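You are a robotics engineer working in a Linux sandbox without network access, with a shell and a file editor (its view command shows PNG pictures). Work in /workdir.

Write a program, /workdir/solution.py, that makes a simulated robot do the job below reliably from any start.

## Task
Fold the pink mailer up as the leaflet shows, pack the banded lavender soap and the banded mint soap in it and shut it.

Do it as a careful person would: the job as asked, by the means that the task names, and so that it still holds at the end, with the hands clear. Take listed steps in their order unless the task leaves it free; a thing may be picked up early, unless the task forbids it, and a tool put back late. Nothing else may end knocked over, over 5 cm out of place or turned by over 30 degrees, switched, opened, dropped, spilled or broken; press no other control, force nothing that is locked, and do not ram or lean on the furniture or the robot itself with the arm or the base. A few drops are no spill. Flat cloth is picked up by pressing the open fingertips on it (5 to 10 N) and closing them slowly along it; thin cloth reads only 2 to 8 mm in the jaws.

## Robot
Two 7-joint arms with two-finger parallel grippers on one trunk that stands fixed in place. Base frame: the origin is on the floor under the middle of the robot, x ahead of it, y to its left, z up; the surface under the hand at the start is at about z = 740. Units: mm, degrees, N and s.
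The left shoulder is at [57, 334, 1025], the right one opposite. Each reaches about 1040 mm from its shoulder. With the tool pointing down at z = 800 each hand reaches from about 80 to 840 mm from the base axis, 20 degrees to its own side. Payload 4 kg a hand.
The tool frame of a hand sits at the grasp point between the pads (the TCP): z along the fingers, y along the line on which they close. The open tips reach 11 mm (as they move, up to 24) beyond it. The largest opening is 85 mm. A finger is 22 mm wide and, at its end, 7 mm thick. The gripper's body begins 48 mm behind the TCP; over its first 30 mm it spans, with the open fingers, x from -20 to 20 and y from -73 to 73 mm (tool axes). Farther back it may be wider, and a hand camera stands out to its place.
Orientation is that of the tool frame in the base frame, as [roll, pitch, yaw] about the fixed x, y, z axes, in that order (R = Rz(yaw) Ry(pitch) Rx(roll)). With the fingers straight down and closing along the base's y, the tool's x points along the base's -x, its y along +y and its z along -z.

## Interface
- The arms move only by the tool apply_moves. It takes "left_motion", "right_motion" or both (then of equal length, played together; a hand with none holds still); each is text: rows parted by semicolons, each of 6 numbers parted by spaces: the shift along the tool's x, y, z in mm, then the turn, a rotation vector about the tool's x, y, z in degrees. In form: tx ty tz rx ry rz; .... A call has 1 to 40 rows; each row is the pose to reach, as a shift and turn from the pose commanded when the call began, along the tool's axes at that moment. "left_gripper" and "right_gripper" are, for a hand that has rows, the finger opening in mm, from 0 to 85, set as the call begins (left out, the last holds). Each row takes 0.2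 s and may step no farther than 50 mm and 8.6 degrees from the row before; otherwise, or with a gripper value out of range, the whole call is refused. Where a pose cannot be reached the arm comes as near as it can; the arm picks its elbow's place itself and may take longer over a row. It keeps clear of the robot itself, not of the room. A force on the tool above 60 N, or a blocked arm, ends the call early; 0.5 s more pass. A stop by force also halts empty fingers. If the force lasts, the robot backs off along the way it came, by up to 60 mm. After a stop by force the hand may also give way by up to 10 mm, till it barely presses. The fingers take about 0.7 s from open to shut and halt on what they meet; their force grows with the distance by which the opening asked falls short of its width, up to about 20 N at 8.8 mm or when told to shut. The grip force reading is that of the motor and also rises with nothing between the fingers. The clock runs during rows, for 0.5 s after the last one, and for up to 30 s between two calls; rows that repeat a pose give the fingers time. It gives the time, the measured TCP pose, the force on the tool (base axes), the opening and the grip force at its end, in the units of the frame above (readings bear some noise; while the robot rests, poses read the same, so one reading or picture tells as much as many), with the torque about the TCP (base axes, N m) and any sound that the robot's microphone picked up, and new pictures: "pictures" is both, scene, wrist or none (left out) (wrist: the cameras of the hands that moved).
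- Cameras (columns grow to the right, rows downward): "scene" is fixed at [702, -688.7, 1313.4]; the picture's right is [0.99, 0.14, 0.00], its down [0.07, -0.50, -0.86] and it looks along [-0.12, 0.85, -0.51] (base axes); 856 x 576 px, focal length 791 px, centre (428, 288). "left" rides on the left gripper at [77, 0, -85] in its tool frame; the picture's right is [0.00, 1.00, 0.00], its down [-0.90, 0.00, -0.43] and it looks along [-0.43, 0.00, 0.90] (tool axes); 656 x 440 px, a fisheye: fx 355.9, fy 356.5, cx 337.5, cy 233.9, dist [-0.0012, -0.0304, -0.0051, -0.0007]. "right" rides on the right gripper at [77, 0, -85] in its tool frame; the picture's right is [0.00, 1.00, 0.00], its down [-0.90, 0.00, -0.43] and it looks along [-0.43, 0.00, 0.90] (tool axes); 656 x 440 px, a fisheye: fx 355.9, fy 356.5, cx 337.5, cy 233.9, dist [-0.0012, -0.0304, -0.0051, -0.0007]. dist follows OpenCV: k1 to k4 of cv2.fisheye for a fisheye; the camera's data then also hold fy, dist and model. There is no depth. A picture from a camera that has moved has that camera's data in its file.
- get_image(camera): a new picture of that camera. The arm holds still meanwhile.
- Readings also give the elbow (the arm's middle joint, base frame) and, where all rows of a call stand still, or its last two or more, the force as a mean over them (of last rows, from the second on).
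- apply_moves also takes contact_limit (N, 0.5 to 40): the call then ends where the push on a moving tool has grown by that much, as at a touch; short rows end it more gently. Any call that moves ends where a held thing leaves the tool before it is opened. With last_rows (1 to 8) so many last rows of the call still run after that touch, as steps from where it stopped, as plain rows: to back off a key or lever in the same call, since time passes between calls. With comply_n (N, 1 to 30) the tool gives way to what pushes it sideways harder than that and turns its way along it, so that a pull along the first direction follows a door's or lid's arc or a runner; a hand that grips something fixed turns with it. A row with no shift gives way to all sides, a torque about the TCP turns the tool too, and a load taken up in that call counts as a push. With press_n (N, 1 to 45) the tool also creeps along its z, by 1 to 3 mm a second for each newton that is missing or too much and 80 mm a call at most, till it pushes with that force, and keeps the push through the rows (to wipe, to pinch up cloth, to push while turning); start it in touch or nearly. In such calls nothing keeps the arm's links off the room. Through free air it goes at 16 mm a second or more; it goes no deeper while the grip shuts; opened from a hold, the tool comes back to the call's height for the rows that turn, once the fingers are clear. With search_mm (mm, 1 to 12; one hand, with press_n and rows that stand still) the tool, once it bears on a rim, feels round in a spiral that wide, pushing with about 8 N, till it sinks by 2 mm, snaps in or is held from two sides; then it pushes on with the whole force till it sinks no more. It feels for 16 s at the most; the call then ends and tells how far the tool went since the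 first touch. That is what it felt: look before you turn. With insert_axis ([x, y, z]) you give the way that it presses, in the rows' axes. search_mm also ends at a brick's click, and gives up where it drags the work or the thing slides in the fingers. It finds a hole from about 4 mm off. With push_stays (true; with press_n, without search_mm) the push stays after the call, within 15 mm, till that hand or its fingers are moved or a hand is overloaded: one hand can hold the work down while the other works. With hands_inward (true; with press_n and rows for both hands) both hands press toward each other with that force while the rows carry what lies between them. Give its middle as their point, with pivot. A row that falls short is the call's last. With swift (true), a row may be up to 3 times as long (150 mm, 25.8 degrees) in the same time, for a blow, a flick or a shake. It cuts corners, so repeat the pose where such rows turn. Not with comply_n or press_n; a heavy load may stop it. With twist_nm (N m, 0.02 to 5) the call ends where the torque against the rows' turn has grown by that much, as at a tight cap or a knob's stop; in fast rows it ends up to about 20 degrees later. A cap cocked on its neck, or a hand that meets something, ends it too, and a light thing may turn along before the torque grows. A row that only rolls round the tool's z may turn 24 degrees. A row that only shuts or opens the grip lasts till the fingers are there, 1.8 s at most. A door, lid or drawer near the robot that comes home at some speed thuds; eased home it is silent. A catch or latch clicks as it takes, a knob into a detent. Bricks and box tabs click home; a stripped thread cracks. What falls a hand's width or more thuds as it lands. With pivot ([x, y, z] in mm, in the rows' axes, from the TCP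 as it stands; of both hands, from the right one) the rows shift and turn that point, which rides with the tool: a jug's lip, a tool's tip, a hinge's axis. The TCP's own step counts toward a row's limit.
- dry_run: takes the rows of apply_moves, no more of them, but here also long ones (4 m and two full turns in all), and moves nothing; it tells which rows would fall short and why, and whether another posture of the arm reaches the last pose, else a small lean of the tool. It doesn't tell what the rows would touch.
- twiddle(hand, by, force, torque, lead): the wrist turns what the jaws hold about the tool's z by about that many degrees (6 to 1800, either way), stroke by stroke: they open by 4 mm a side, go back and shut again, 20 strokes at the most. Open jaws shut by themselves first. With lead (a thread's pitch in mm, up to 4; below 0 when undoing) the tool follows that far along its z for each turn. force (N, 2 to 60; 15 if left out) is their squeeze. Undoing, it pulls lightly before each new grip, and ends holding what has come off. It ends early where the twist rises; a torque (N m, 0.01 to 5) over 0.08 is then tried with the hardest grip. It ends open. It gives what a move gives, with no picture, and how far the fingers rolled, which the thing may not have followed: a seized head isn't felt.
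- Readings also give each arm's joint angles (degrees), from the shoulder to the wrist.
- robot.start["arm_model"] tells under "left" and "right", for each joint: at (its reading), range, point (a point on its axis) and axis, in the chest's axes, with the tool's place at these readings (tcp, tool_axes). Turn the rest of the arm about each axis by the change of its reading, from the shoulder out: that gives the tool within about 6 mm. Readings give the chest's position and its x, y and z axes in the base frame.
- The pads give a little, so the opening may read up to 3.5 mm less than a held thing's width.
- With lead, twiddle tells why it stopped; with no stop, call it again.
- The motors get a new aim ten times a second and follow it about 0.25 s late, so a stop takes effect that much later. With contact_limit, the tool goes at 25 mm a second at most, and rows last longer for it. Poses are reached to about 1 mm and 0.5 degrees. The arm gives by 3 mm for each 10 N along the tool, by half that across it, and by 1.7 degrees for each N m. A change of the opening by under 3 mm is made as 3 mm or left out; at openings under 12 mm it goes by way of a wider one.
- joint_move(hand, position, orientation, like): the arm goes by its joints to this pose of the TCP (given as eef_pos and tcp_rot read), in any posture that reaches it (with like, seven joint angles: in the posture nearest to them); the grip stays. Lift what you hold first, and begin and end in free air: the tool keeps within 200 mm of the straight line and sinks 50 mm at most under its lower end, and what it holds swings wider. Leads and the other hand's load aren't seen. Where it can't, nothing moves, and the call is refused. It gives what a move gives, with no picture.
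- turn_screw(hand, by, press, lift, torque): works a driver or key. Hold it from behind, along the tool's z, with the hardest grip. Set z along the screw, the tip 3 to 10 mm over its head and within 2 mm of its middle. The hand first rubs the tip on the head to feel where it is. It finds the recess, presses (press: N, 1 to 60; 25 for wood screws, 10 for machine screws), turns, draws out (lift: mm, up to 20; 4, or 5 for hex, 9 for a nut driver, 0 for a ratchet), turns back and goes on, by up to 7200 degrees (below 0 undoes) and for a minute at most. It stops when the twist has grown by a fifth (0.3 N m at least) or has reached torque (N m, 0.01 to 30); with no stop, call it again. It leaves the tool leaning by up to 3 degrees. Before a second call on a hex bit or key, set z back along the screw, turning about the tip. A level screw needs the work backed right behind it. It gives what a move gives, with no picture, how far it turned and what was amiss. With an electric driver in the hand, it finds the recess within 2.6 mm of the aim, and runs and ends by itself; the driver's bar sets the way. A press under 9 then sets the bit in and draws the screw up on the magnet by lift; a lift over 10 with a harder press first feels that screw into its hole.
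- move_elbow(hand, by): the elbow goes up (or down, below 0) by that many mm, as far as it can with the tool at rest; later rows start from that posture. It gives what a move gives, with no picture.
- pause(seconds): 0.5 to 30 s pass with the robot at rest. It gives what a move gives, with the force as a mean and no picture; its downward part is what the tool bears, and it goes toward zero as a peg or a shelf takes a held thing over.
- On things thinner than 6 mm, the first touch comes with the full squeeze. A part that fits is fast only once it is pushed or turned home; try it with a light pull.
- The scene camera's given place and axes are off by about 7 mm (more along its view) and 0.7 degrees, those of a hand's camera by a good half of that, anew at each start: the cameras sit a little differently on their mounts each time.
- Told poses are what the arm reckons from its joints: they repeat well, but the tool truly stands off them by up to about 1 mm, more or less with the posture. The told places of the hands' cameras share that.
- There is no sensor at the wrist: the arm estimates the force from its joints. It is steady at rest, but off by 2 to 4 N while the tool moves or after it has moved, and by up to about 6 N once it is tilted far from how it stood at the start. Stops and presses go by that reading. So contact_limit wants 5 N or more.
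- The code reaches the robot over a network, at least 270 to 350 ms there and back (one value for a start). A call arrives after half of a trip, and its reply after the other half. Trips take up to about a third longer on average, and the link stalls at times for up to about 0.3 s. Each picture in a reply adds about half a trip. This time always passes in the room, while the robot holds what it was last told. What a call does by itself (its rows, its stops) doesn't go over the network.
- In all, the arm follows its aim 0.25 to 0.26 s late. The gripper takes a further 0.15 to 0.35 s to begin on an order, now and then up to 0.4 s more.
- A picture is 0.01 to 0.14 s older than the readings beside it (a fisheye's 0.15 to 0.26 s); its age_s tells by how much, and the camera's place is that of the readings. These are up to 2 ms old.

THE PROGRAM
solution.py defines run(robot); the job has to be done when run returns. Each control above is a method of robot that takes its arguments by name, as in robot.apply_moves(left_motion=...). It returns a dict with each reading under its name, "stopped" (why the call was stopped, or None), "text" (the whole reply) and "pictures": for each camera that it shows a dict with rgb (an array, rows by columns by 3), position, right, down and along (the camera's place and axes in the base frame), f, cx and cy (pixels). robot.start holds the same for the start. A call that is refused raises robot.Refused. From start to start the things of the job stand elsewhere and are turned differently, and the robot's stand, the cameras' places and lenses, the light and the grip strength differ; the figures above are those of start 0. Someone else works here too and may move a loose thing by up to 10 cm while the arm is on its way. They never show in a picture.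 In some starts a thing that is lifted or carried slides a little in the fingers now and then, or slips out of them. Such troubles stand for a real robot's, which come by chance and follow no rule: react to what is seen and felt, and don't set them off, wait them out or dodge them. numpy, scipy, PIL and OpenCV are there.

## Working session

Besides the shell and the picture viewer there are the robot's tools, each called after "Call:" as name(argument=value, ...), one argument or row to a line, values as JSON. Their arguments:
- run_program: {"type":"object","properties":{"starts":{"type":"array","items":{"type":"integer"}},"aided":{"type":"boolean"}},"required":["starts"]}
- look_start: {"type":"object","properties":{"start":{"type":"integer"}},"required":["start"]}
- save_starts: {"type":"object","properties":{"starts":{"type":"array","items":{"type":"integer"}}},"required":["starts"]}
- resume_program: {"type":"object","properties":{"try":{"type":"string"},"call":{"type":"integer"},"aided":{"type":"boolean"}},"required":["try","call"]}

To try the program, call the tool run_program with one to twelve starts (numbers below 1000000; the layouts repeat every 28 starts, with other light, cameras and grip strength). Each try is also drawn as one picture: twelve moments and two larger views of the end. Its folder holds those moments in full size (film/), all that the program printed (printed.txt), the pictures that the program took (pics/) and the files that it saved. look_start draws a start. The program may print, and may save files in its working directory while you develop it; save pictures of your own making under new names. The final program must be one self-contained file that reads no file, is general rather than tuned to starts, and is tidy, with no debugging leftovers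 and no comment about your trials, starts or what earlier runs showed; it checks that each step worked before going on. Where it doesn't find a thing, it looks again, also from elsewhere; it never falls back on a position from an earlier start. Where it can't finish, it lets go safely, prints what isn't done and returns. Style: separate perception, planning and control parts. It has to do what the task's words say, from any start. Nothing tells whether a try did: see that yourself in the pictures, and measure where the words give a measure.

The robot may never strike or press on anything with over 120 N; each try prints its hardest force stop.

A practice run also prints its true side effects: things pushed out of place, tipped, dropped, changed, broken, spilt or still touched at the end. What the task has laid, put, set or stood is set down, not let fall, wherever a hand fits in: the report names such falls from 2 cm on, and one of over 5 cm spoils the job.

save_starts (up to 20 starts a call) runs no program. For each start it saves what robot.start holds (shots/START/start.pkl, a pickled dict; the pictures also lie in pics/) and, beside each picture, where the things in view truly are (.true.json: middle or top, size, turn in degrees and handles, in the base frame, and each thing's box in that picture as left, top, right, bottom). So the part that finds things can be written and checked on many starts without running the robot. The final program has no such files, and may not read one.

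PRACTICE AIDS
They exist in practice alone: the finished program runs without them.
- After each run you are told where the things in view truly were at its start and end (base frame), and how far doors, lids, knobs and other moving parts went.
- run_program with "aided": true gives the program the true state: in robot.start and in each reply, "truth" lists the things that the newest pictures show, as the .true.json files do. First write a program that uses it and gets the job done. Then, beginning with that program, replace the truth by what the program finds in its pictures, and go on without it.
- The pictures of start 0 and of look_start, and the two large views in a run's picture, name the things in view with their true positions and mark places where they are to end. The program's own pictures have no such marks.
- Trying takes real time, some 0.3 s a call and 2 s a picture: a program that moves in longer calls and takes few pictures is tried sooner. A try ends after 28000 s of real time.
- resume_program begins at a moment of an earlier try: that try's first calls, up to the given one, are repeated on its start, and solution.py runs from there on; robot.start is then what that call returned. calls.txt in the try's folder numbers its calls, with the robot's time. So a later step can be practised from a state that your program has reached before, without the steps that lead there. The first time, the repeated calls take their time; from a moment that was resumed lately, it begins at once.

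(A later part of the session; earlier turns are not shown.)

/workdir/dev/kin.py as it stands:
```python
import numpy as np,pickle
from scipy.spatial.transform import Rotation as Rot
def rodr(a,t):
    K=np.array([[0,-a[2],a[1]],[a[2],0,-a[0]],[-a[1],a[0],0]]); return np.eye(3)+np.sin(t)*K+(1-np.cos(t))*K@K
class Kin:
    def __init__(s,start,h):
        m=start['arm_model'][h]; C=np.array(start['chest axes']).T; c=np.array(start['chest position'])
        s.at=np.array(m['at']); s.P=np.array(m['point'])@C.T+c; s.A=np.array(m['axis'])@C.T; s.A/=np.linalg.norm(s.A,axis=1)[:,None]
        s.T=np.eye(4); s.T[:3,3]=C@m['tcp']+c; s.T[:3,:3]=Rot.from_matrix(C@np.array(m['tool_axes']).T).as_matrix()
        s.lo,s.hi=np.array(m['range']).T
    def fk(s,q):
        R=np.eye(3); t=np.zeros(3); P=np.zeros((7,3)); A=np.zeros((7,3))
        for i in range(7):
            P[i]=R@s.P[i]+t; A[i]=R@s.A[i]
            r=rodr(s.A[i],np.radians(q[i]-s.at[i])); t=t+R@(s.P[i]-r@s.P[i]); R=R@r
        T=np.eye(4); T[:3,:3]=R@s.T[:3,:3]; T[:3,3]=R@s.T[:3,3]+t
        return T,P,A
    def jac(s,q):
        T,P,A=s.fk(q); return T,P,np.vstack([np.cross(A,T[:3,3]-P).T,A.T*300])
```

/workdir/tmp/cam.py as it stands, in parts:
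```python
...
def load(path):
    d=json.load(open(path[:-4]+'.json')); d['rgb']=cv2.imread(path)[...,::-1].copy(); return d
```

```bash
cd /workdir && cat src/30_arm.py src/50_route.py; cat dev/try.py; sed -n 1,186p dev/sim.py
```

```text
# ======================================================================================== planning

# Balls that cover the hand with its camera and plug: x, y, z in the tool's frame, and radius.
HAND_BALLS = np.array([(0, 22, -5, 28), (0, -22, -5, 28), (0, 35, -60, 32), (0, -35, -60, 32), (0, 0, -110, 42),
                       (0, 0, -160, 46), (82, 0, -100, 26), (56, 25, -154, 32), (56, -25, -154, 32),
                       (-44, 0, -106, 22), (0, 0, -210, 46)], float)
# Balls along the arm: between which two joints, how far along, and radius.
ARM_BALLS = ((5, 6, 0.5, 46), (5, 6, 0, 52), (3, 5, 0.8, 48), (3, 5, 0.6, 48), (3, 5, 0.4, 48), (3, 5, 0.2, 50),
             (3, 5, 0, 60), (1, 3, 0.8, 52), (1, 3, 0.6, 52), (1, 3, 0.4, 52))
RADII = np.r_[HAND_BALLS[:, 3], [ball[3] for ball in ARM_BALLS]]


class Arm:
    """Kinematics of one arm. Every method takes many postures at once."""

    LEVER = 300.0  # mm that count as much as one radian

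    def __init__(self, start, hand):
        model = start['arm_model'][hand]
        chest = pose(start['chest position'], np.array(start['chest axes']).T)
        self.reading = np.array(model['at'])
        self.low, self.high = np.array(model['range']).T
        self.points = apply(chest, model['point'])
        self.axes = np.array(model['axis']) @ chest[:3, :3].T
        self.axes /= np.linalg.norm(self.axes, axis=1, keepdims=True)
        self.cross = np.cross(np.eye(3), self.axes[:, None])
        self.tool = chest @ pose(model['tcp'], from_rotvec(to_rotvec(np.array(model['tool_axes']).T)))
        straight, points, axes = self.forward(np.zeros((1, 7)))
        self.senses = np.sign(axes[0].sum(1))
        self.straight_tool = straight[0, :3, :3]
        self.shoulder = np.r_[points[0, 0, :2], points[0, 1, 2]]
        self.upper, self.fore, self.hand = np.diff(np.r_[points[0, [1, 3, 5], 2], straight[0, 2, 3]])

    def forward(self, joints):
        """Tool poses, joint points and joint axes."""
        count = len(joints)
        change = np.radians(joints - self.reading)[..., None, None]
        turns = np.eye(3) + np.sin(change) * self.cross + (1 - np.cos(change)) * (self.cross @ self.cross)
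        rotation, point = np.tile(np.eye(3), (count, 1, 1)), np.tile(self.points[0], (count, 1))
        points, axes = np.empty((count, 7, 3)), np.empty((count, 7, 3))
        links = np.diff(np.vstack([self.points, self.tool[:3, 3]]), axis=0)
        for i in range(7):
            points[:, i], axes[:, i] = point, rotation @ self.axes[i]
            rotation = rotation @ turns[:, i]
            point = point + rotation @ links[i]
        tool = np.tile(np.eye(4), (count, 1, 1))
        tool[:, :3, :3], tool[:, :3, 3] = rotation @ self.tool[:3, :3], point
        return tool, points, axes

    def solve(self, joints, goals, rounds, keep_elbow=False):
        """Least joint motion to the goals. Gives the joints and by how much they fall short."""
        for i in range(rounds + 1):
            tool, points, axes = self.forward(joints)
            turn = np.cross(tool[:, :3, :3], goals[..., :3, :3], axis=-2).sum(-1) / 2
            error = np.hstack([goals[..., :3, 3] - tool[:, :3, 3], turn * self.LEVER])
            short = np.linalg.norm(error, axis=1)
            if i == rounds or short.max() < 0.5:
                return joints, short
            jacobian = np.concatenate([np.cross(axes, tool[:, None, :3, 3] - points), axes * self.LEVER], 2)
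            if keep_elbow:
                jacobian[:, 2] = 0
            normal = jacobian.transpose(0, 2, 1) @ jacobian + 100 * np.eye(6)
            change = np.degrees(jacobian @ np.linalg.solve(normal, error[..., None]))[..., 0]
            joints = joints + change / np.maximum(1, np.abs(change).max(1, keepdims=True) / 30)

    def postures(self, goals, rolls):
        """For each goal, the postures with the given rolls of the upper arm and either bend of the wrist."""
        count = len(goals)
        goals = np.repeat(goals, 2 * len(rolls), axis=0)
        roll, bend = np.tile(np.repeat(rolls, 2), count), np.tile([1, -1], count * len(rolls))
        wrist = goals[:, :3, 3] - self.hand * goals[:, :3, 2] - self.shoulder
        span = np.linalg.norm(wrist, axis=1)
        elbow = (span ** 2 - self.upper ** 2 - self.fore ** 2) / (2 * self.upper * self.fore)
        elbow = np.degrees(np.arccos(np.clip(elbow, -0.9, 0.98)))
        x, y, z = self.fore * sin(elbow) * cos(roll), self.fore * sin(elbow) * sin(roll), self.upper + self.fore * cos(elbow)
        lift = np.degrees(np.arccos(np.clip(wrist[:, 2] / np.hypot(x, z), -1, 1)) - np.arctan2(x, z))
        swing = bearing(wrist) - np.degrees(np.arctan2(y, x * cos(lift) + z * sin(lift)))
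        forearm = rot('ZYZ', np.c_[swing, lift, roll]) @ rot('y', elbow[:, None])
        rest = forearm.transpose(0, 2, 1) @ goals[:, :3, :3] @ self.straight_tool.T
        joints = np.c_[swing, lift, roll, elbow, bearing(rest[:, :, 2] * bend[:, None]),
                       bend * np.degrees(np.arccos(np.clip(rest[:, 2, 2], -1, 1))),
                       bearing(rest[:, 2] * bend[:, None] * (-1, 1, 1))]
        joints, short = self.solve(joints * self.senses, goals, 4, keep_elbow=True)
        return wrap(joints), short

    def follow(self, joints, path):
        """Joints along paths (one per posture), as the robot moves them, and the worst shortfall."""
        course, worst = [], 0
        for i in range(path.shape[1]):
            joints, short = self.solve(joints, path[:, i], 3)
            course.append(joints)
            worst = np.maximum(worst, short)
        return np.stack(course, 1), worst

    def margin(self, joints):
        """Degrees left to the nearest joint limit, or to the wrist's singular posture."""
        limits = np.minimum(joints - self.low, self.high - joints)
        limits[..., 3] = np.minimum(limits[..., 3], joints[..., 3] - 15)
        singular = np.hypot(joints[..., 5], 0.4 * wrap(joints[..., 4] - 90, 180))
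        return np.minimum(limits.min(-1), singular - 4)

    def balls(self, joints):
        """Middles of the balls that cover hand and arm."""
        tool, points, _ = self.forward(joints.reshape(-1, 7))
        hand = HAND_BALLS[:, :3] @ tool[:, :3, :3].transpose(0, 2, 1) + tool[:, None, :3, 3]
        arm = np.stack([points[:, a] * (1 - t) + points[:, b] * t for a, b, t, _ in ARM_BALLS], 1)
        return np.concatenate([hand, arm], 1).reshape(*joints.shape[:-1], -1, 3)


def key_poses(poses, step=60, turn=20):
    """A path thinned out or filled in to about even steps, for judging it."""
    kept = [poses[0]]
    for candidate in poses[1:-1]:
        change = inverse(kept[-1]) @ candidate
        if np.linalg.norm(change[:3, 3]) > step / 2 or np.linalg.norm(to_rotvec(change[:3, :3])) > turn / 2:
            kept.append(candidate)
    return np.array(kept[:1] + subdivide(kept[0], kept[1:] + poses[-1:], step, turn))


def box_clearance(balls, radii, frame, low, high):
    local = apply(inverse(frame), balls)
    return (np.linalg.norm(np.maximum(0, np.maximum(low - local, local - high)), axis=-1) - radii).min(-1)


def trunk_clearance(balls):
    """Distance from the robot's mast and from the plate that its arms stand on."""
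    mast = (np.linalg.norm(balls[..., :2], axis=-1) - RADII - 45).min(-1)
    count = len(HAND_BALLS) + 4
    return np.minimum(mast, box_clearance(balls[..., :count, :], RADII[:count], np.eye(4), (-130, -430, 0), (130, 430, 900)))


def arm_clearance(balls, others, hands_too=True):
    gaps = np.linalg.norm(balls[..., None, :] - others, axis=-1) - RADII[:, None] - RADII
    if not hands_too:
        gaps[..., :len(HAND_BALLS), :len(HAND_BALLS)] = np.inf
    return gaps.min((-1, -2))


@dataclass
class Route:
    """Up from where the hand is, over by the joints, and down to where its work begins."""
    rise: np.ndarray
    swings: list  # of (pose, joints)
    score: float


class Planner:
    """Judges paths by the room that they leave to the joints and around the arm.

    A score is in degrees of joint travel; a clearance counts half a degree for each mm.
    """

    ROLLS = np.arange(-75.0, 76, 15)
    AMPLE = 22.0

    def __init__(self, start, room):
        self.arms = {hand: Arm(start, hand) for hand in HANDS}
        self.room = room

    def work_scores(self, hand, paths, rolls=ROLLS[1::2], others=None, hands_too=True):
        """For each path, the postures to begin it in and their scores."""
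        arm = self.arms[hand]
        joints, _ = arm.postures(paths[:, 0], rolls)
        course, short = arm.follow(joints, np.repeat(paths, 2 * len(rolls), axis=0))
        balls = arm.balls(course)
        clearance = np.minimum(trunk_clearance(balls), self.room.clearance(balls, RADII) + 20)
        if others is not None:
            clearance = np.minimum(clearance, arm_clearance(balls, others, hands_too) + 10)
        scores = np.minimum(arm.margin(course), clearance / 2).min(1) - 3 * np.maximum(0, short - 2)
        return joints.reshape(len(paths), -1, 7), scores.reshape(len(paths), -1)

    def swing_clearance(self, hand, first, last, others, keep_out):
        """Least clearance on the straight ways in joint space from one posture to each of some others."""
        arm = self.arms[hand]
        line = first + (last - first)[:, None] * np.linspace(0, 1, 15)[:, None]
        balls = arm.balls(line)
        clearance = np.minimum.reduce([trunk_clearance(balls), self.room.clearance(balls, RADII),
                                       arm_clearance(balls, others), box_clearance(balls, RADII, *keep_out),
                                       (balls[..., 2] - RADII).min(-1) - TABLE_Z - 30])
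        # The robot takes another way where the tool would stray or sink too far.
        tips = balls[..., :2, :].mean(-2)
        chord = tips[:, :1] + (tips[:, -1:] - tips[:, :1]) * np.linspace(0, 1, 15)[:, None]
        stray = np.linalg.norm(tips[:, :, None] - chord[:, None], axis=-1).min(-1).max(-1)
        sink = tips[:, [0, -1], 2].min(1) - tips[..., 2].min(1)
        ends = np.minimum(clearance[:, 0], clearance[:, -1])
        return np.minimum.reduce([clearance.min(1) + np.clip(20 - ends, 0, 15), 220 - stray, 75 - sink])

    @staticmethod
    def lifted_clear(hand_pose, keep_out, extra):
        for height in range(0, 300, 15):
            balls = apply(raised(hand_pose, height), HAND_BALLS[:, :3])
            if (box_clearance(balls, HAND_BALLS[:, 3], *keep_out) > 20
                    and (balls[:, 2] - HAND_BALLS[:, 3]).min() > TABLE_Z + 60):
                break
        return raised(hand_pose, height + extra)

    def route(self, hand, joints, now, poses, other_joints, other_holds, keep_out):
        """The best way for a hand to the first of the poses, in a posture that suits them all."""
        arm, best = self.arms[hand], None
        others = self.arms[OTHER[hand]].balls(other_joints)
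        rest = resting_pose(hand)
        stops = arm.postures(rest[None], self.ROLLS[3:8:2])[0][::2]
        for rise_more, drop_more in ((0, 0), (60, 60), (120, 0), (0, 120), (140, 140)):
            rise, drop = self.lifted_clear(now, keep_out, rise_more), self.lifted_clear(poses[0], keep_out, drop_more)
            risen, short = arm.follow(joints[None], key_poses([now, rise])[None])
            risen = risen[0, -1]
            goals, scores = (a[0] for a in self.work_scores(hand, key_poses([drop] + poses)[None], self.ROLLS,
                                                            others, not other_holds))
            scores = np.minimum(scores, self.AMPLE) - 3 * max(0, short[0] - 2) - (rise_more + drop_more) / 100
            first_legs = self.swing_clearance(hand, risen, stops, others, keep_out)
            for stop, first_leg in [(None, np.inf)] + list(zip(stops, first_legs)):
                origin = risen if stop is None else stop
                clearance = np.minimum(first_leg, self.swing_clearance(hand, origin, goals, others, keep_out))
                total = scores - np.maximum(0, 30 - clearance) - np.abs(goals - origin).max(1) / 60 - 5 * (stop is not None)
                i = total.argmax()
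                if best is None or total[i] > best.score:
                    best = Route(rise, ([] if stop is None else [(rest, stop)]) + [(drop, goals[i])], total[i])
            if best.score > self.AMPLE - 6:
                break
        return best


def resting_pose(hand):
    return tool((400, -400 * SIDE[hand], TABLE_Z + 290), 0)

#!/usr/bin/env python3
"""try.py x y yaw [k]: runs solution.py on the replica; b.show tags starting with * are drawn"""
import sys,os,time,numpy as np,cv2
sys.path.insert(0,'/workdir/dev'); from sim import Sim
os.chdir('/workdir/tmp'); x,y,yaw=map(float,sys.argv[1:4]); G={'__name__':'sol'}
exec(compile(open('/workdir/solution.py').read(),'solution.py','exec'),G)
S=Sim(x,y,yaw,soaps=[('banded lavender soap',(627,276,749.5),-74),('banded mint soap',(683,-276,749.5),19)],physics='k' not in sys.argv[4:],preset={k:float(a.split('=')[1]) for a in sys.argv[4:] if '=' in a for k in a.split('=')[0].split(',')}); t=time.time(); ims=[]; show=G['Dev'].show
def hook(b,tag='',*a,**k):
    show(b,tag,*a,**k)
    if tag.startswith('*'): ims.append(cv2.putText(S.draw(),tag,(4,16),0,.55,(0,0,0))); S.contacts('c' in sys.argv[4:])
G['Dev'].show=hook
try: G['run'](S)
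finally:
    if ims: cv2.imwrite('/workdir/tmp/a.png',np.vstack(ims[-4:]))
    print('sim %.0f s, real %.0f s'%(S.t,time.time()-t))
"""My own rough replica of card, hands and arm kinematics, with the robot's interface."""
import numpy as np, mujoco, pickle, cv2, sys
from scipy.spatial.transform import Rotation as Rot
sys.path.insert(0,'/workdir/dev')
from kin import Kin
def reach(w):
    y=37-(85-w)/2; return 11+np.sqrt(57.5**2-y*y)-44
def rect(x0,x1,y0,y1): return [(x0,y0),(x1,y0),(x1,y1),(x0,y1)]
def panels():
    P=[('',None,None,None,rect(-88,88,-54,54),0),('front wall','',(0,-54),(-1,0),rect(-85,85,-118.5,-54),220),('back wall','',(0,54),(1,0),rect(-85,85,54,119),220),
       ('lid','back wall',(0,119),(1,0),rect(-77,77,119,223.5),200),
       ('tuck flap','lid',(0,223.5),(1,0),[(-71.5,223.5),(71.5,223.5),(71.5,262),(66,276),(51.5,282),(-51.5,282),(-66,276),(-71.5,262)],143)]
    for s,n in((1,'right '),(-1,'left ')):
        m=lambda L,t=1:[(s*x,t*y) for x,y in L]
        ear=[(85,57.8),(131,57.8),(135,60),(135,100),(110,114.5),(85,117)]
        P+=[(n+'outer wall','',(88*s,0),(0,-s),m(rect(88,153.2,-54.5,54.5)),108),(n+'wall top',n+'outer wall',(153.2*s,0),(0,-s),m(rect(153.2,160.1,-53,53)),104),
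            (n+'inner wall',n+'wall top',(160.1*s,0),(0,-s),m([(160.1,-51),(222,-48.5),(222,48.5),(160.1,51)]),102),
            (n+'front ear','front wall',(85*s,-86.8),(0,-s),m(ear,-1),60),(n+'back ear','back wall',(85*s,86.8),(0,-s),m(ear),60),
            (n+'lid wing','lid',(77*s,170),(0,-s),m([(77,121),(97,127),(114,137),(126,151),(132,167),(132,198),(77,217.5)]),80)]
    return P
def f3(v,k=1e-3): return ' '.join('%.6f'%(x*k) for x in v)
def build(M,soaps):
    P=panels(); asset=''
    def body(name,org):
        nonlocal asset
        n,par,piv,ax,poly,L=next(p for p in P if p[0]==name); o=np.array(piv or (0,0),float); q=np.array(poly,float)-o
        asset+='<mesh name="m%s" vertex="%s"/>'%(n,' '.join(f3((x,y,z)) for x,y in q for z in(-1.5,1.5)))
        g='<geom name="c:%s" type="mesh" mesh="m%s" density="170" class="card"/>'%(n,n)
        if len(poly)==4 and poly[0][1]==poly[1][1]: g='<geom name="c:%s" type="box" pos="%s" size="%s" density="170" class="card"/>'%(n,f3([*q.mean(0),0]),f3([*np.ptp(q,axis=0)/2,1.5]))
        kids=''.join(body(p[0],o) for p in P if p[1]==name)
        if par is None: return '<body name="b" pos="%s" quat="%s"><freejoint/>%s%s</body>'%(f3(M[:3,3]+(0,0,1.5)),f3(Rot.from_matrix(M[:3,:3]).as_quat(scalar_first=True),1),g,kids)
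        return '<body name="b%s" pos="%s"><joint name="%s" axis="%s" range="-60 170" armature="2e-5" damping="%g" solreflimit="0.004 1"/>%s%s</body>'%(n,f3([*(o-org),0]),n,f3([*ax,0],1),2e-5*L,g,kids)
    card=body('',None); hands=''
    for h in('left','right'):
        def box(n,x0,x1,y0,y1,z0,z1): return '<geom name="%s:%s" type="box" pos="%s" size="%s" class="hand"/>'%(h,n,f3(((x0+x1)/2,(y0+y1)/2,(z0+z1)/2)),f3((abs(x1-x0)/2,abs(y1-y0)/2,abs(z1-z0)/2)))
        def cyl(n,r,z0,z1): return '<geom name="%s:%s" type="cylinder" pos="%s" size="%s" class="hand"/>'%(h,n,f3((0,0,(z0+z1)/2)),f3((r,abs(z1-z0)/2)))
        fing=''
        for s in(1,-1):
            asset+='<mesh name="l%s%d" vertex="%s"/>'%(h,s,' '.join(f3((x,s*y,z)) for x in(-14,14) for y,z in((4,-38),(20,-38),(31,-48),(46,-72),(30,-72),(4,-50))))
            fing+='<body name="%s%d"><joint name="%s%d" type="slide" axis="0 %d 0" range="0 0.045" solreflimit="0.004 1" damping="60" armature="0.3"/><inertial pos="0 0 0" mass="0.05" diaginertia="1e-5 1e-5 1e-5"/>%s<geom name="%s:link%d" type="mesh" mesh="l%s%d" class="hand"/></body>'%(h,s,h,s,s,box('pad%d'%s,-11,11,0,s*7.5,-38,0),h,s,h,s)
        asset+='<mesh name="k%s" vertex="%s"/>'%(h,' '.join(f3((x,s*y,z)) for x in(-19,19) for s in(1,-1) for y,z in((45,-48),(64,-60),(64,-78),(40,-90))))
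        hands+='<body name="%s" gravcomp="1"><freejoint name="%s"/><inertial pos="0 0 0" mass="2" diaginertia="0.02 0.02 0.02"/>%s<geom name="%s:knuckles" type="mesh" mesh="k%s" class="hand"/>%s</body>'%(h,h,fing,h,h,
            cyl('base',38,-90,-165)+cyl('wrist',44,-165,-330)+box('camera',66,99,-14,14,-84,-118)+box('stalk',30,70,-6,6,-105,-130)+box('module',30,82,-46,46,-140,-168)+box('plug',-53,-35,-18,18,-85,-128))
    sp=''.join('<body name="s%s" pos="%s" euler="0 0 %f"><freejoint/><geom name="s:%s" type="box" size="0.039 0.025 0.0095" mass="0.07" class="card"/></body>'%(n,f3(c),y,n) for n,c,y in soaps)
    return '''<mujoco><option timestep="0.001" integrator="implicitfast" cone="elliptic" impratio="5" noslip_iterations="4"><flag multiccd="enable"/></option>
<default><geom solref="0.003 1" solimp="0.98 0.999 0.0005"/><default class="card"><geom friction="0.4"/></default><default class="hand"><geom friction="0.55" mass="0"/></default></default>
<asset>%s</asset><worldbody><geom name="table" type="plane" pos="0 0 0.74" size="3 3 1" friction="0.4"/>%s%s%s</worldbody>
<contact><exclude body1="left1" body2="left-1"/><exclude body1="right1" body2="right-1"/></contact></mujoco>'''%(asset,card,hands,sp)
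def pose(p,R):
    T=np.eye(4); T[:3,:3]=R; T[:3,3]=p; return T
def segdist(a,b,c,d):
    t=np.linspace(0,1,12)[:,None]; return np.linalg.norm((a+(b-a)*t)[:,None]-(c+(d-c)*t)[None],axis=2).min()
class Refused(Exception): pass
class Sim:
    Refused=Refused
    def __init__(s,x,y,yaw,start=22,soaps=(),physics=True,stiff=1.0,bias=None,preset={}):
        S=pickle.load(open('/workdir/shots/%d/start.pkl'%start,'rb')); s.physics=physics; s.stiff=stiff
        s.m=m=mujoco.MjModel.from_xml_string(build(pose((x,y,740),Rot.from_euler('z',yaw,degrees=True).as_matrix()),soaps)); s.d=mujoco.MjData(m)
        s.P=[p for p in panels() if p[1] is not None]; s.qa=np.array([m.joint(p[0]).qposadr[0] for p in s.P]); s.da=np.array([m.joint(p[0]).dofadr[0] for p in s.P]); s.len=np.array([p[5] for p in s.P]); s.top=np.zeros(len(s.P))
        s.H=('left','right'); s.K={h:Kin(S,h) for h in s.H}; s.q={h:np.array(S[h+'_joint angles']) for h in s.H}; s.cmd={h:s.K[h].fk(s.q[h])[0] for h in s.H}
        s.w={h:85. for h in s.H}; s.aim=dict(s.w); s.F={h:np.zeros(3) for h in s.H}; s.soaps=soaps; s.seen={}; s.worst={}; s.calls=0; s.t=0; s.latched=set(); s.bias=bias or {h:np.zeros(3) for h in s.H}
        for i,p in enumerate(s.P):
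            v=preset.get(''.join(w[0] for w in p[0].split()).upper())
            if v: s.top[i]=v; s.d.qpos[s.qa[i]]=np.radians(min(90,.53*v-7+.0006*v*v) if 'top' not in p[0] and 'inner' not in p[0] and 'outer' not in p[0] else 90)
        for h in s.H:
            s.put(h)
            for k in(1,-1): s.d.joint(h+str(k)).qpos=0.0425
        s.run(s.cmd,0.1); s.start=s.reply(); s.start.update({k:S[k] for k in('arm_model','chest axes','chest position')})
    def put(s,h):
        j=s.d.joint(h); j.qpos[:3]=(s.cmd[h][:3,3]+s.bias[h])/1000; j.qpos[3:]=Rot.from_matrix(s.cmd[h][:3,:3]).as_quat(scalar_first=True); j.qvel[:]=0
    def warn(s,key,val,txt):
        if key not in s.seen or val>s.seen[key][0]: s.seen[key]=(val,txt)
    def arms(s,G):
        pts={}
        for h in s.H:
            K=s.K[h]; q=s.q[h]
            for i in range(6):
                T,P,J=K.jac(q); e=np.r_[G[h][:3,3]-T[:3,3],Rot.from_matrix(G[h][:3,:3]@T[:3,:3].T).as_rotvec()*300]
                if np.linalg.norm(e)<0.1: break
                q=q+np.degrees(J.T@np.linalg.solve(J@J.T+25*np.eye(6),e))
            s.q[h]=q; pts[h]=P; mg=np.minimum(q-K.lo,K.hi-q); j=mg.argmin()
            if mg[j]<8: s.warn((h,'lim',j),-mg[j],'%s j%d=%.0f'%(h,j+1,q[j]))
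            sg=np.hypot(q[5],.4*(q[4]%180-90))
            if sg<12: s.warn((h,'sing'),-sg,'%s sing=%.0f'%(h,sg))
            if np.linalg.norm(e)>1: s.warn((h,'reach'),np.linalg.norm(e),'%s short %.0f'%(h,np.linalg.norm(e)))
            dp=min(segdist(P[a],P[b],np.array([0,0,700.]),np.array([0,0,1900.])) for a,b in((1,3),(3,5),(5,6)))
            if dp<115: s.warn((h,'pole'),-dp,'%s pole %.0f'%(h,dp))
        for h in s.H: pts[h]=np.vstack([pts[h],G[h][:3,3]-150*G[h][:3,2]])
        L=((1,3),(3,5),(5,7)); da=min(segdist(pts['left'][a],pts['left'][b],pts['right'][c],pts['right'][d]) for a,b in L for c,d in L)
        if da<105: s.warn('arms',-da,'arms %.0f'%da)
    def run(s,G,dur):
        m,d=s.m,s.d; n=int(dur/0.004) ; A=dict(s.cmd); s.t+=dur
        for t in(.5,1): s.arms({h:pose(A[h][:3,3]*(1-t)+G[h][:3,3]*t,A[h][:3,:3]@Rot.from_rotvec(Rot.from_matrix(A[h][:3,:3].T@G[h][:3,:3]).as_rotvec()*t).as_matrix()) for h in s.H})
        s.cmd=dict(G)
        if not s.physics:
            for h in s.H: s.put(h); s.w[h]=s.aim[h]
            mujoco.mj_forward(m,d); return
        Q={h:Rot.from_matrix(A[h][:3,:3])*Rot.from_rotvec(Rot.from_matrix(A[h][:3,:3].T@G[h][:3,:3]).as_rotvec()*np.arange(1,n+1)[:,None]/n) for h in s.H}; Q={h:Q[h].as_quat(scalar_first=True) for h in s.H}
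        J={h:m.joint(h) for h in s.H}; e=np.zeros(3)
        for h in s.H:
            a=J[h].dofadr[0]; m.dof_damping[a:a+3]=90; m.dof_damping[a+3:a+6]=1.2
        for i in range(n):
            t=(i+1)/n
            for h in s.H:
                qa,a=J[h].qposadr[0],J[h].dofadr[0]; R=d.xmat[J[h].bodyid[0]].reshape(3,3)
                dp=(A[h][:3,3]*(1-t)+G[h][:3,3]*t+s.bias[h])/1000-d.qpos[qa:qa+3]; F=1600*dp+1200*R[:,2]*(R[:,2]@dp)
                mujoco.mju_subQuat(e,Q[h][i],d.qpos[qa+3:qa+7]); d.qfrc_applied[a:a+3]=F+(0,0,0.98); d.qfrc_applied[a+3:a+6]=34*e; s.F[h]=-F
                s.w[h]+=np.clip(s.aim[h]-(8.8 if s.aim[h]==0 else 0)-s.w[h],-.5,.5); f1,f2=d.joint(h+'1'),d.joint(h+'-1'); w=(f1.qpos[0]+f2.qpos[0])*1000
                g=np.clip((max(s.w[h],-8.8)-w)*2.3,-20,20); c=(f2.qpos[0]-f1.qpos[0])*8000
                f1.qfrc_applied[0]=g+c; f2.qfrc_applied[0]=g-c
                for k in('1','-1'): m.body(h+k).pos[2]=reach(np.clip(w,0,85))/1000
            th=np.degrees(d.qpos[s.qa]); s.top=np.maximum(s.top,th); rest=np.maximum(0,.53*s.top-7+.0006*s.top**2); top=np.maximum(s.top,13)
            k=s.stiff*s.len*1e-3*np.minimum(top/15,1)*(1+top/500)/(top-rest)
            m.jnt_stiffness[m.dof_jntid[s.da]]=np.degrees(k); m.qpos_spring[s.qa]=np.radians(rest)
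            s.latch(th)
            mujoco.mj_step(m,d,4)
            if i%12==0: s.contacts()
    def latch(s,th):
        a={p[0]:t for p,t in zip(s.P,th)}
        for n in('left ','right '):
            if n not in s.latched and a[n+'outer wall']>80 and a[n+'wall top']+a[n+'inner wall']>174: s.latched.add(n)
            if n in s.latched:
                for i,p in enumerate(s.P):
                    if p[0] in(n+'outer wall',n+'wall top',n+'inner wall'): s.m.qpos_spring[s.qa[i]]=np.pi/2; s.m.jnt_stiffness[s.m.dof_jntid[s.da[i]]]=8
    def contacts(s,show=False):
        m,d=s.m,s.d; f=np.zeros(6); tot={}
        for i in range(d.ncon):
            c=d.contact[i]; a,b=sorted((m.geom(c.geom1).name,m.geom(c.geom2).name)); mujoco.mj_contactForce(m,d,i,f); tot[a,b]=tot.get((a,b),0)+f[0]
        for (a,b),v in tot.items():
            hand=[x for x in(a,b) if x.startswith(s.H)]
            if show and v>0.2 and not(b=='table' and not hand): print('      %s | %s %.1f'%(a,b,v))
            if v>0.2 and hand and(len(hand)==2 or 'pad' not in hand[0] or v>40): s.warn((a,b),v,'%s|%s %.1fN'%(a,b,v))
    def gaps(s):
        m,d=s.m,s.d
        G={h:[g for g in range(m.ngeom) if m.geom(g).name.startswith(h)] for h in s.H}
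        v,a,b=min((mujoco.mj_geomDistance(m,d,a,b,0.03,None),a,b) for a in G['left'] for b in G['right'])
        if v<0.01: s.warn('gap',-v,'gap %s|%s %.0f'%(m.geom(a).name,m.geom(b).name,v*1000))
    def reply(s):
        d=s.d; o={'time_s':s.t,'stopped':None,'text':'time_s','pictures':{}}; mujoco.mj_forward(s.m,d)
        for h in s.H:
            b=d.body(h); o.update({h+'_eef_pos':b.xpos*1000-s.bias[h],h+'_tcp_rot':Rot.from_matrix(b.xmat.reshape(3,3)).as_euler('xyz',degrees=True),h+'_force':s.F[h],h+'_joint angles':s.q[h].copy(),
                h+'_grip_width':(d.joint(h+'1').qpos[0]+d.joint(h+'-1').qpos[0])*1000})
        def thing(n,b):
            R=b.xmat.reshape(3,3); return {'name':n,'centre':b.xpos*1000,'yaw':np.degrees(np.arctan2(R[1,0],R[0,0])),'tilt':np.degrees(np.arccos(min(1,R[2,2])))}
        o['truth']=[thing('pink mailer',d.body('b'))]+[{'name':'pink mailer '+p[0],'now':np.degrees(d.qpos[a]),'pivot':d.body('b'+p[0]).xpos*1000} for p,a in zip(s.P,s.qa)]+[thing(n,d.body('s'+n)) for n,_,_ in s.soaps]
        if s.seen: print('    ! [%d]'%s.calls,'; '.join(t for v,t in s.seen.values())); s.seen={}
        return o
    def apply_moves(s,**kw):
        s.calls+=1; rows={}
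        for h in s.H:
            if kw.get(h+'_motion'):
                v=np.array([r.split() for r in kw[h+'_motion'].split(';')],float); rows[h]=[s.cmd[h]@pose(r[:3],Rot.from_rotvec(r[3:],degrees=True).as_matrix()) for r in v]
            if kw.get(h+'_gripper') is not None: s.aim[h]=kw[h+'_gripper']
        for i in range(len(next(iter(rows.values())))): s.run({h:rows[h][i] if h in rows else s.cmd[h] for h in s.H},0.2); s.gaps()
        s.run(s.cmd,0.5 if s.aim==s.w else 0.8); return s.reply()
    def joint_move(s,hand,position,orientation,like):
        s.calls+=1; old=s.cmd[hand]; s.cmd[hand]=pose(position,Rot.from_euler('xyz',orientation,degrees=True).as_matrix()); s.carry(old,s.cmd[hand]); s.q[hand]=np.array(like); s.put(hand); s.run(s.cmd,0.1); s.gaps(); return s.reply()
    def carry(s,A,B):
        for n,_,_ in s.soaps:
            b=s.d.body('s'+n)
            if np.linalg.norm(b.xpos*1000-A[:3,3])<35:
                T=B@np.linalg.inv(A)@pose(b.xpos*1000,b.xmat.reshape(3,3)); a=s.m.jnt_qposadr[s.m.body('s'+n).jntadr[0]]
                s.d.qpos[a:a+3]=T[:3,3]/1000; s.d.qpos[a+3:a+7]=Rot.from_matrix(T[:3,:3]).as_quat(scalar_first=True)
    def pause(s,seconds): s.calls+=1; s.run(s.cmd,0.2); s.t+=seconds; return s.reply()
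    def get_image(s,camera): s.calls+=1; return s.reply()
    def draw(s,views=((200,30),(-90,0),(180,0),(-90,90)),k=1.25,size=(380,330),c=None):
        """orthographic views (azimuth of the viewer and elevation, mailer frame)"""
        m,d=s.m,s.d; b=d.body('b'); yaw=np.arctan2(b.xmat[3],b.xmat[0]); out=[]
        from scipy.spatial import ConvexHull
        for az,el in views:
            a,e=np.radians(az)+yaw,np.radians(el); v=np.array([np.cos(a)*np.cos(e),np.sin(a)*np.cos(e),np.sin(e)]); r=np.array([-np.sin(a),np.cos(a),0]); u=np.cross(v,r)
            im=np.full((size[1],size[0],3),235,np.uint8); zb=np.full(im.shape[:2],-1e9); o=b.xpos*1000+b.xmat.reshape(3,3)@np.array(c or(0,0,70))
            for g in range(1,m.ngeom):
                z=m.geom_size[g]; t=m.geom_type[g]; n=m.geom(g).name
                if t==7: i=m.geom_dataid[g]; V=m.mesh_vert[m.mesh_vertadr[i]:][:m.mesh_vertnum[i]]
                elif t==6: V=np.array([(x,y,w) for x in(-1,1) for y in(-1,1) for w in(-1,1)])*z
                else: V=np.array([(z[0]*np.cos(p),z[0]*np.sin(p),w*z[1]) for p in np.arange(12)*np.pi/6 for w in(-1,1)])
                V=((V@d.geom_xmat[g].reshape(3,3).T+d.geom_xpos[g])*1000-o)@np.array([r,-u,v]).T*k+(size[0]/2,size[1]/2,0)
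                col=np.array((170,150,245) if n[0]=='c' else (90,200,90) if n[0]=='s' else (200,130,80) if n[0]=='l' else (120,120,120))*(1.0 if 'ear' not in n and 'wing' not in n and 'pad' not in n else .75)
                H=ConvexHull(V,qhull_options='QJ')
                for tri,eq in zip(H.simplices,H.equations):
                    if eq[2]<0.02: continue
                    mk=np.zeros(im.shape[:2],np.uint8); cv2.fillConvexPoly(mk,np.round(V[tri,:2]*16).astype(np.int32),1,8,4); yy,xx=np.nonzero(mk)
                    zz=np.minimum(-(eq[0]*xx+eq[1]*yy+eq[3])/eq[2],V[tri,2].max()); ok=zz>zb[yy,xx]; zb[yy[ok],xx[ok]]=zz[ok]; im[yy[ok],xx[ok]]=col*(0.62+0.38*(eq[:3]@(0.4,-0.5,0.77)))
            out.append(im)
        return np.hstack(out)
```

```bash
cd /workdir && ./m "d=Dev(robot,on_table(510,30,-90)); P=Pinch(); R=hold_on_rim()
    if 'arm_model' in robot.start: d.do('right',P.close+P.down)
    d.holding.add('right'); d.do('left',right_back_wall(),'- nudge rel'); d.side('left'); d.hold('left',R); d.free('right',P); d.side('right'); d.free('left',R); d.soap('left','banded lavender soap'); d.soap('right','banded mint soap')" && timeout 550 python3 dev/try.py 510 30 -90 FW,BW=149 RFE,LFE,RBE,LBE=155
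```

```text
  route right 18 1 [  28.   20.    0.   88.  -18.   65. -111.]
  route left 15 2 [-12.  56.   0.  72. -51.  75. -53.]
    ! [9] c:left lid wing|left:link-1 0.8N
nudge [10] t=10 L e(0.0,0.5,0.2) w-0 | 509,30 y-90 t0 BW=93 FW=91 LBE=90 LFE=90 LLW=8 L=5 RBE=90 RFE=90
    ! [11] c:left lid wing|left:link-1 1.0N
rel [12] t=12 L e(-0.0,-0.0,-0.0) w-0 | 509,30 y-90 t0 BW=85 LLW=-0 L=-0
  route left 17 1 [ -3.  21. -15.  79.   5.  81.  78.]
under [19] t=22 L e(-0.7,0.0,-0.3) w12 | 510,29 y-90 t0 LIW=6 LOW=11 LWT=7
*down [23] t=31 L e(-0.8,0.3,1.1) w45 | 510,29 y-90 t0 LIW=65 LOW=89 LWT=81
*shut [26] t=34 L e(-0.4,-0.3,-0.8) w10 | 509,30 y-90 t0 LIW=96 LOW=90 LWT=84
open [28] t=36 L e(-0.0,-0.0,-0.0) w24 | 509,30 y-89 t0 LIW=90
*seat [32] t=41 L e(-1.2,1.1,15.3) w-0 | 510,30 y-90 t0 LOW=89 LWT=85
rel [34] t=42 L e(-0.0,0.0,-0.0) w-0 | 510,30 y-90 t0
  route left 20 1 [ 58.  25.  75.  87. -39.  91. -72.]
held [40] t=50 L e(-0.1,0.1,8.0) w24 | 510,30 y-90 t0
  route right 17 1 [-23.  39. -75.  76.  38.  92.  44.]
under [49] t=61 R e(0.7,0.0,-0.3) w12 | 510,30 y-89 t0 RIW=6 ROW=11 RWT=7
    ! [52] c:lid|right:camera 0.5N
*down [53] t=70 R e(0.6,0.2,0.9) w45 | 510,30 y-89 t0 L=-2 RIW=64 ROW=88 RWT=82
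    ! [54] c:lid|right:camera 0.7N
    ! [55] c:lid|right:camera 0.4N; c:right lid wing|right:camera 0.3N
*shut [56] t=73 R e(-0.6,0.0,-0.3) w10 | 510,30 y-89 t0 RIW=96 ROW=89 RWT=84
    ! [57] c:lid|right:camera 0.2N
open [58] t=74 R e(-0.0,-0.1,0.0) w24 | 510,30 y-89 t0 RIW=90
*seat [62] t=78 R e(1.0,0.8,15.2) w-0 | 510,30 y-89 t0 L=-0
rel [64] t=80 R e(0.0,0.0,-0.0) w-0 | 510,30 y-89 t0
  route left 18 1 [ 10.  39.  30.  80. -43.  71. 105.]
grip [74] t=89 L e(0.1,0.0,-0.0) w50 | 510,30 y-89 t0
lift [76] t=90 L e(-0.1,-0.0,-0.3) w50 | 510,30 y-89 t0
  route right 21 1 [-25.   7. -15.  98.   2.  75.  10.]
  route left 16 2 [ 49.  16.  15.  95.  -4.  43. -36.]
*set [84] t=97 L e(0.0,0.0,-0.0) w50 | 510,30 y-89 t0
out [87] t=100 L e(-0.0,-0.0,-0.0) w60 | 510,30 y-89 t0
  soap at [30.1 -0.1 12.5] 0.00873945533962811 0.0002830475326070207
  route right 21 1 [ 11.  38.  15.  90. -29.  34.  40.]
grip [93] t=104 R e(-0.0,0.1,-0.0) w50 | 510,30 y-89 t0
lift [95] t=105 R e(0.0,-0.1,-0.3) w50 | 510,30 y-89 t0
  route left 20 1 [15.  4. 30. 90. -2. 86. 15.]
  route right 16 2 [ 64.  22.  30.  88. -12.  46. -35.]
*set [103] t=112 R e(-0.2,0.1,-0.0) w50 | 510,30 y-89 t0
out [106] t=115 R e(0.0,-0.0,-0.0) w60 | 510,30 y-89 t0
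  soap at [-30.5  -0.   12.5] -0.018531891570653908 0.00023202231528555943
sim 115 s, real 22 s
```

Call:
resume_program(
  try="027_start22",
  call=94,
  aided=true,
)

```text
start 22: the program ran to its end; ended at 318 s after 41 calls; force stops 0; side effects: mailer is still touched; mailer front is still touched; picture: runs/030_start22/film.png
truly, at the start (base frame, mm): pink mailer middle [391.0, 85.0, 741.0], turned -86.0 degrees; banded lavender soap middle [627.0, 276.0, 749.0], turned -74.0 degrees; pink mailer inside top [395.0, 85.0, 743.0], turned -86.0 degrees; banded mint soap middle [683.0, -276.0, 749.0], turned 19.0 degrees; clamp bar middle [357.0, -620.0, 747.0], turned -89.0 degrees; clamp bar middle [292.0, -620.0, 747.0], turned -91.0 degrees; pink mailer left back ear middle [468.0, 200.0, 741.0], turned to 0.0 degrees (shut 90.0, open 0.0); pink mailer left inner wall middle [376.0, 276.0, 741.0], turned to 0.0 degrees (shut 90.0, open 0.0); pink mailer left wall top middle [379.0, 241.0, 741.0], turned to 0.0 degrees (shut 90.0, open 0.0); pink mailer left outer wall middle [382.0, 205.0, 741.0], turned to -0.0 degrees (shut 90.0, open 0.0); pink mailer left lid wing middle [554.0, 199.0, 741.0], turned to 0.0 degrees (shut 90.0, open 0.0); long mould wall middle [485.0, -445.0, 761.0], turned 180.0 degrees; mould base middle [500.0, -620.0, 783.0], turned -90.0 degrees; short mould wall middle [365.0, -337.0, 761.0], turned 180.0 degrees; pink mailer back wall middle [478.0, 92.0, 741.0], turned to -0.0 degrees (shut 90.0, open 0.0); long mould wall middle [485.0, -393.0, 761.0], turned 180.0 degrees
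truly, at the end (base frame, mm): pink mailer middle [511.0, 16.0, 746.0], turned -90.0 degrees; banded lavender soap middle [627.0, 276.0, 749.0], turned -74.0 degrees; pink mailer inside top [516.0, 16.0, 747.0], turned -90.0 degrees; banded mint soap middle [683.0, -276.0, 749.0], turned 19.0 degrees; pink mailer front wall middle [458.0, 16.0, 781.0], turned to 86.9 degrees (shut 90.0, open 0.0); pink mailer left front ear middle [482.0, 103.0, 781.0], turned to 84.3 degrees (shut 90.0, open 0.0); pink mailer right front ear middle [481.0, -73.0, 778.0], turned to 80.8 degrees (shut 90.0, open 0.0); pink mailer left back ear middle [549.0, 103.0, 779.0], turned to 83.8 degrees (shut 90.0, open 0.0); pink mailer left outer wall middle [512.0, 137.0, 745.0], turned to -2.7 degrees (shut 90.0, open 0.0); pink mailer left wall top middle [512.0, 173.0, 744.0], turned to 1.0 degrees (shut 90.0, open 0.0); pink mailer left lid wing middle [587.0, 115.0, 859.0], turned to 1.3 degrees (shut 90.0, open 0.0); pink mailer right back ear middle [548.0, -72.0, 777.0], turned to 83.1 degrees (shut 90.0, open 0.0); pink mailer left inner wall middle [512.0, 208.0, 744.0], turned to 0.9 degrees (shut 90.0, open 0.0); pink mailer right outer wall middle [511.0, -105.0, 744.0], turned to 0.8 degrees (shut 90.0, open 0.0); pink mailer back wall middle [572.0, 16.0, 775.0], turned to 82.0 degrees (shut 90.0, open 0.0); pink mailer right wall top middle [511.0, -140.0, 744.0], turned to 0.2 degrees (shut 90.0, open 0.0)
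truly, parts that move: pink mailer left back ear turns from 90 (shut) to 0 (open) degrees: 0 at the start, -20.4 to 146.8 on the way, 83.8 at the end; pink mailer left inner wall turns from 90 (shut) to 0 (open) degrees: 0 at the start, -5.5 to 1 on the way, 0.9 at the end; pink mailer left wall top turns from 90 (shut) to 0 (open) degrees: 0 at the start, -6.4 to 1.2 on the way, 1 at the end; pink mailer left outer wall turns from 90 (shut) to 0 (open) degrees: -0 at the start, -23.8 to 0.7 on the way, -2.7 at the end; pink mailer left lid wing turns from 90 (shut) to 0 (open) degrees: 0 at the start, 0 to 6.5 on the way, 1.3 at the end; pink mailer back wall turns from 90 (shut) to 0 (open) degrees: -0 at the start, -0 to 145.2 on the way, 82 at the end; pink mailer right lid wing turns from 90 (shut) to 0 (open) degrees: 0 at the start, 0 to 0.4 on the way, 0.4 at the end; pink mailer lid turns from 90 (shut) to 0 (open) degrees: 3 at the start, -0.3 to 3.2 on the way, 1.1 at the end
  route right 19 1 [  28.   20.    0.   88.  -18.   65. -111.]
  route left 19 1 [-12.  46.   0.  64. -49.  86. -67.]
nudge [11] t=259 L e(-0.2,0.7,0.3) w0 | 511,17 y-90 t2 BW=93 FW=88 LBE=84 LFE=84 LLW=6 LOW=-3 LWT=1 L=3 RBE=83 RFE=81
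rel [13] t=262 L e(0.3,-0.8,-0.1) w0 | 512,16 y-90 t3 BW=85 LIW=1 LLW=1 L=1
  route left 17 1 [ -3.  21. -15.  79.   5.  81.  78.]
under [20] t=281 L e(-0.1,0.0,0.4) w12 | 512,16 y-90 t3
*down [24] t=291 L e(0.1,0.0,0.7) w44 | 511,16 y-90 t3
*shut [27] t=294 L e(4.3,-0.2,0.3) w4 | 510,21 y-90 t4 BW=83 FW=86 LBE=85 LOW=-1
open [29] t=298 L e(7.8,0.8,0.9) w24 | 511,16 y-90 t3 LOW=-3
*seat [33] t=304 L e(-0.1,0.4,0.8) w0 | 511,16 y-90 t3 FW=87 LFE=85 LOW=-1
rel [35] t=305 L e(0.1,-0.5,0.1) w0 | 512,17 y-90 t3 LOW=-3
  route left 20 1 [ 58.  25.  75.  87. -39.  91. -72.]
TROUBLE the left hand found nothing to press on
```

```bash
cd /workdir && ./m "d=Dev(robot,on_table(510,30,-90)); P=Pinch(); R=hold_on_rim()
    if robot.start['time_s']<5: d.do('right',P.close+P.down)
    else: d.h.move('right',poses_of(P.down,'right',d.frame)); d.show('start','right')
    d.holding.add('right'); d.do('left',right_back_wall(),'- nudge rel'); d.side('left'); d.hold('left',R); d.free('right',P); d.side('right'); d.free('left',R); d.soap('left','banded lavender soap'); d.soap('right','banded mint soap')"; python3 - <<'E'
import pickle,numpy as np
L=pickle.load(open('/workdir/runs/030_start22/log.pkl','rb'))
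print(L[0][2]['right_eef_pos'],L[0][2]['right_tcp_rot'])
E
sed -n 88,100p runs/027_start22/calls.txt | cut -c1-200; grep -n "def pinch" -A14 dev/steps.py | head -40
```

```text
[457.2, -6.6, 1029.5] [179.9, 17.5, -89.9]
88 221.1 s pause
89 224.3 s apply_moves
90 224.6 s get_image
91 230.1 s apply_moves
92 235.0 s pause
93 238.0 s apply_moves
94 238.3 s get_image
95 239.8 s apply_moves
96 247.8 s joint_move
97 249.3 s apply_moves
98 251.7 s apply_moves
99 253.6 s apply_moves
100 256.0 s apply_moves
102:def pinch_pose(h,y=-54,z=16): s=SIDE[h]; out=90-90*s; return tool((28*s,y,z),out,leaning(out,18),3)
103:def pinch(b,h,N=None):
104-    M=b.M; G=pinch_pose(h)
105-    travel(b,**{h:M@pinch_pose(h,-60)@pose((0,0,-75)),h[0]+'g':34},z=1030)
106-    b.go(**{h:[M@pinch_pose(h,-59)@pose((0,0,-35)),M@G]},step=20); b.go(**{h:M@G,h[0]+'g':0},hold=3); b.show('grip',M,(h,))
107-    if N is not None: b.go(**{h:[up(M@G,2),up(N@G,2)]},step=20,turn=4); b.M=M=N
108-    b.go(**{h:up(M@G,-4)}); b.show('*held',M,(h,))
109-def unpinch(b,h):
110-    G=b.M@pinch_pose(h); b.go(**{h:G,h[0]+'g':26},hold=2); b.go(**{h:[G@pose((0,0,-30)),G@pose((0,0,-85))]})
111-def park(b,h):
112-    s=SIDE[h]; travel(b,**{h:tool((420,-s*400,1000),0)},z=980)
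113-
114-def nudge(b,h,th=92):
115-    M=b.M; s=SIDE[h]; out=90-90*s; z=112
116-    P=lambda y,x=100:M@tool((x*s,y,z),out,leaning(out,50))
117-    travel(b,**{h:P(135,170),h[0]+'g':0},z=960); y=54+z/np.tan(np.radians(th))+9
```

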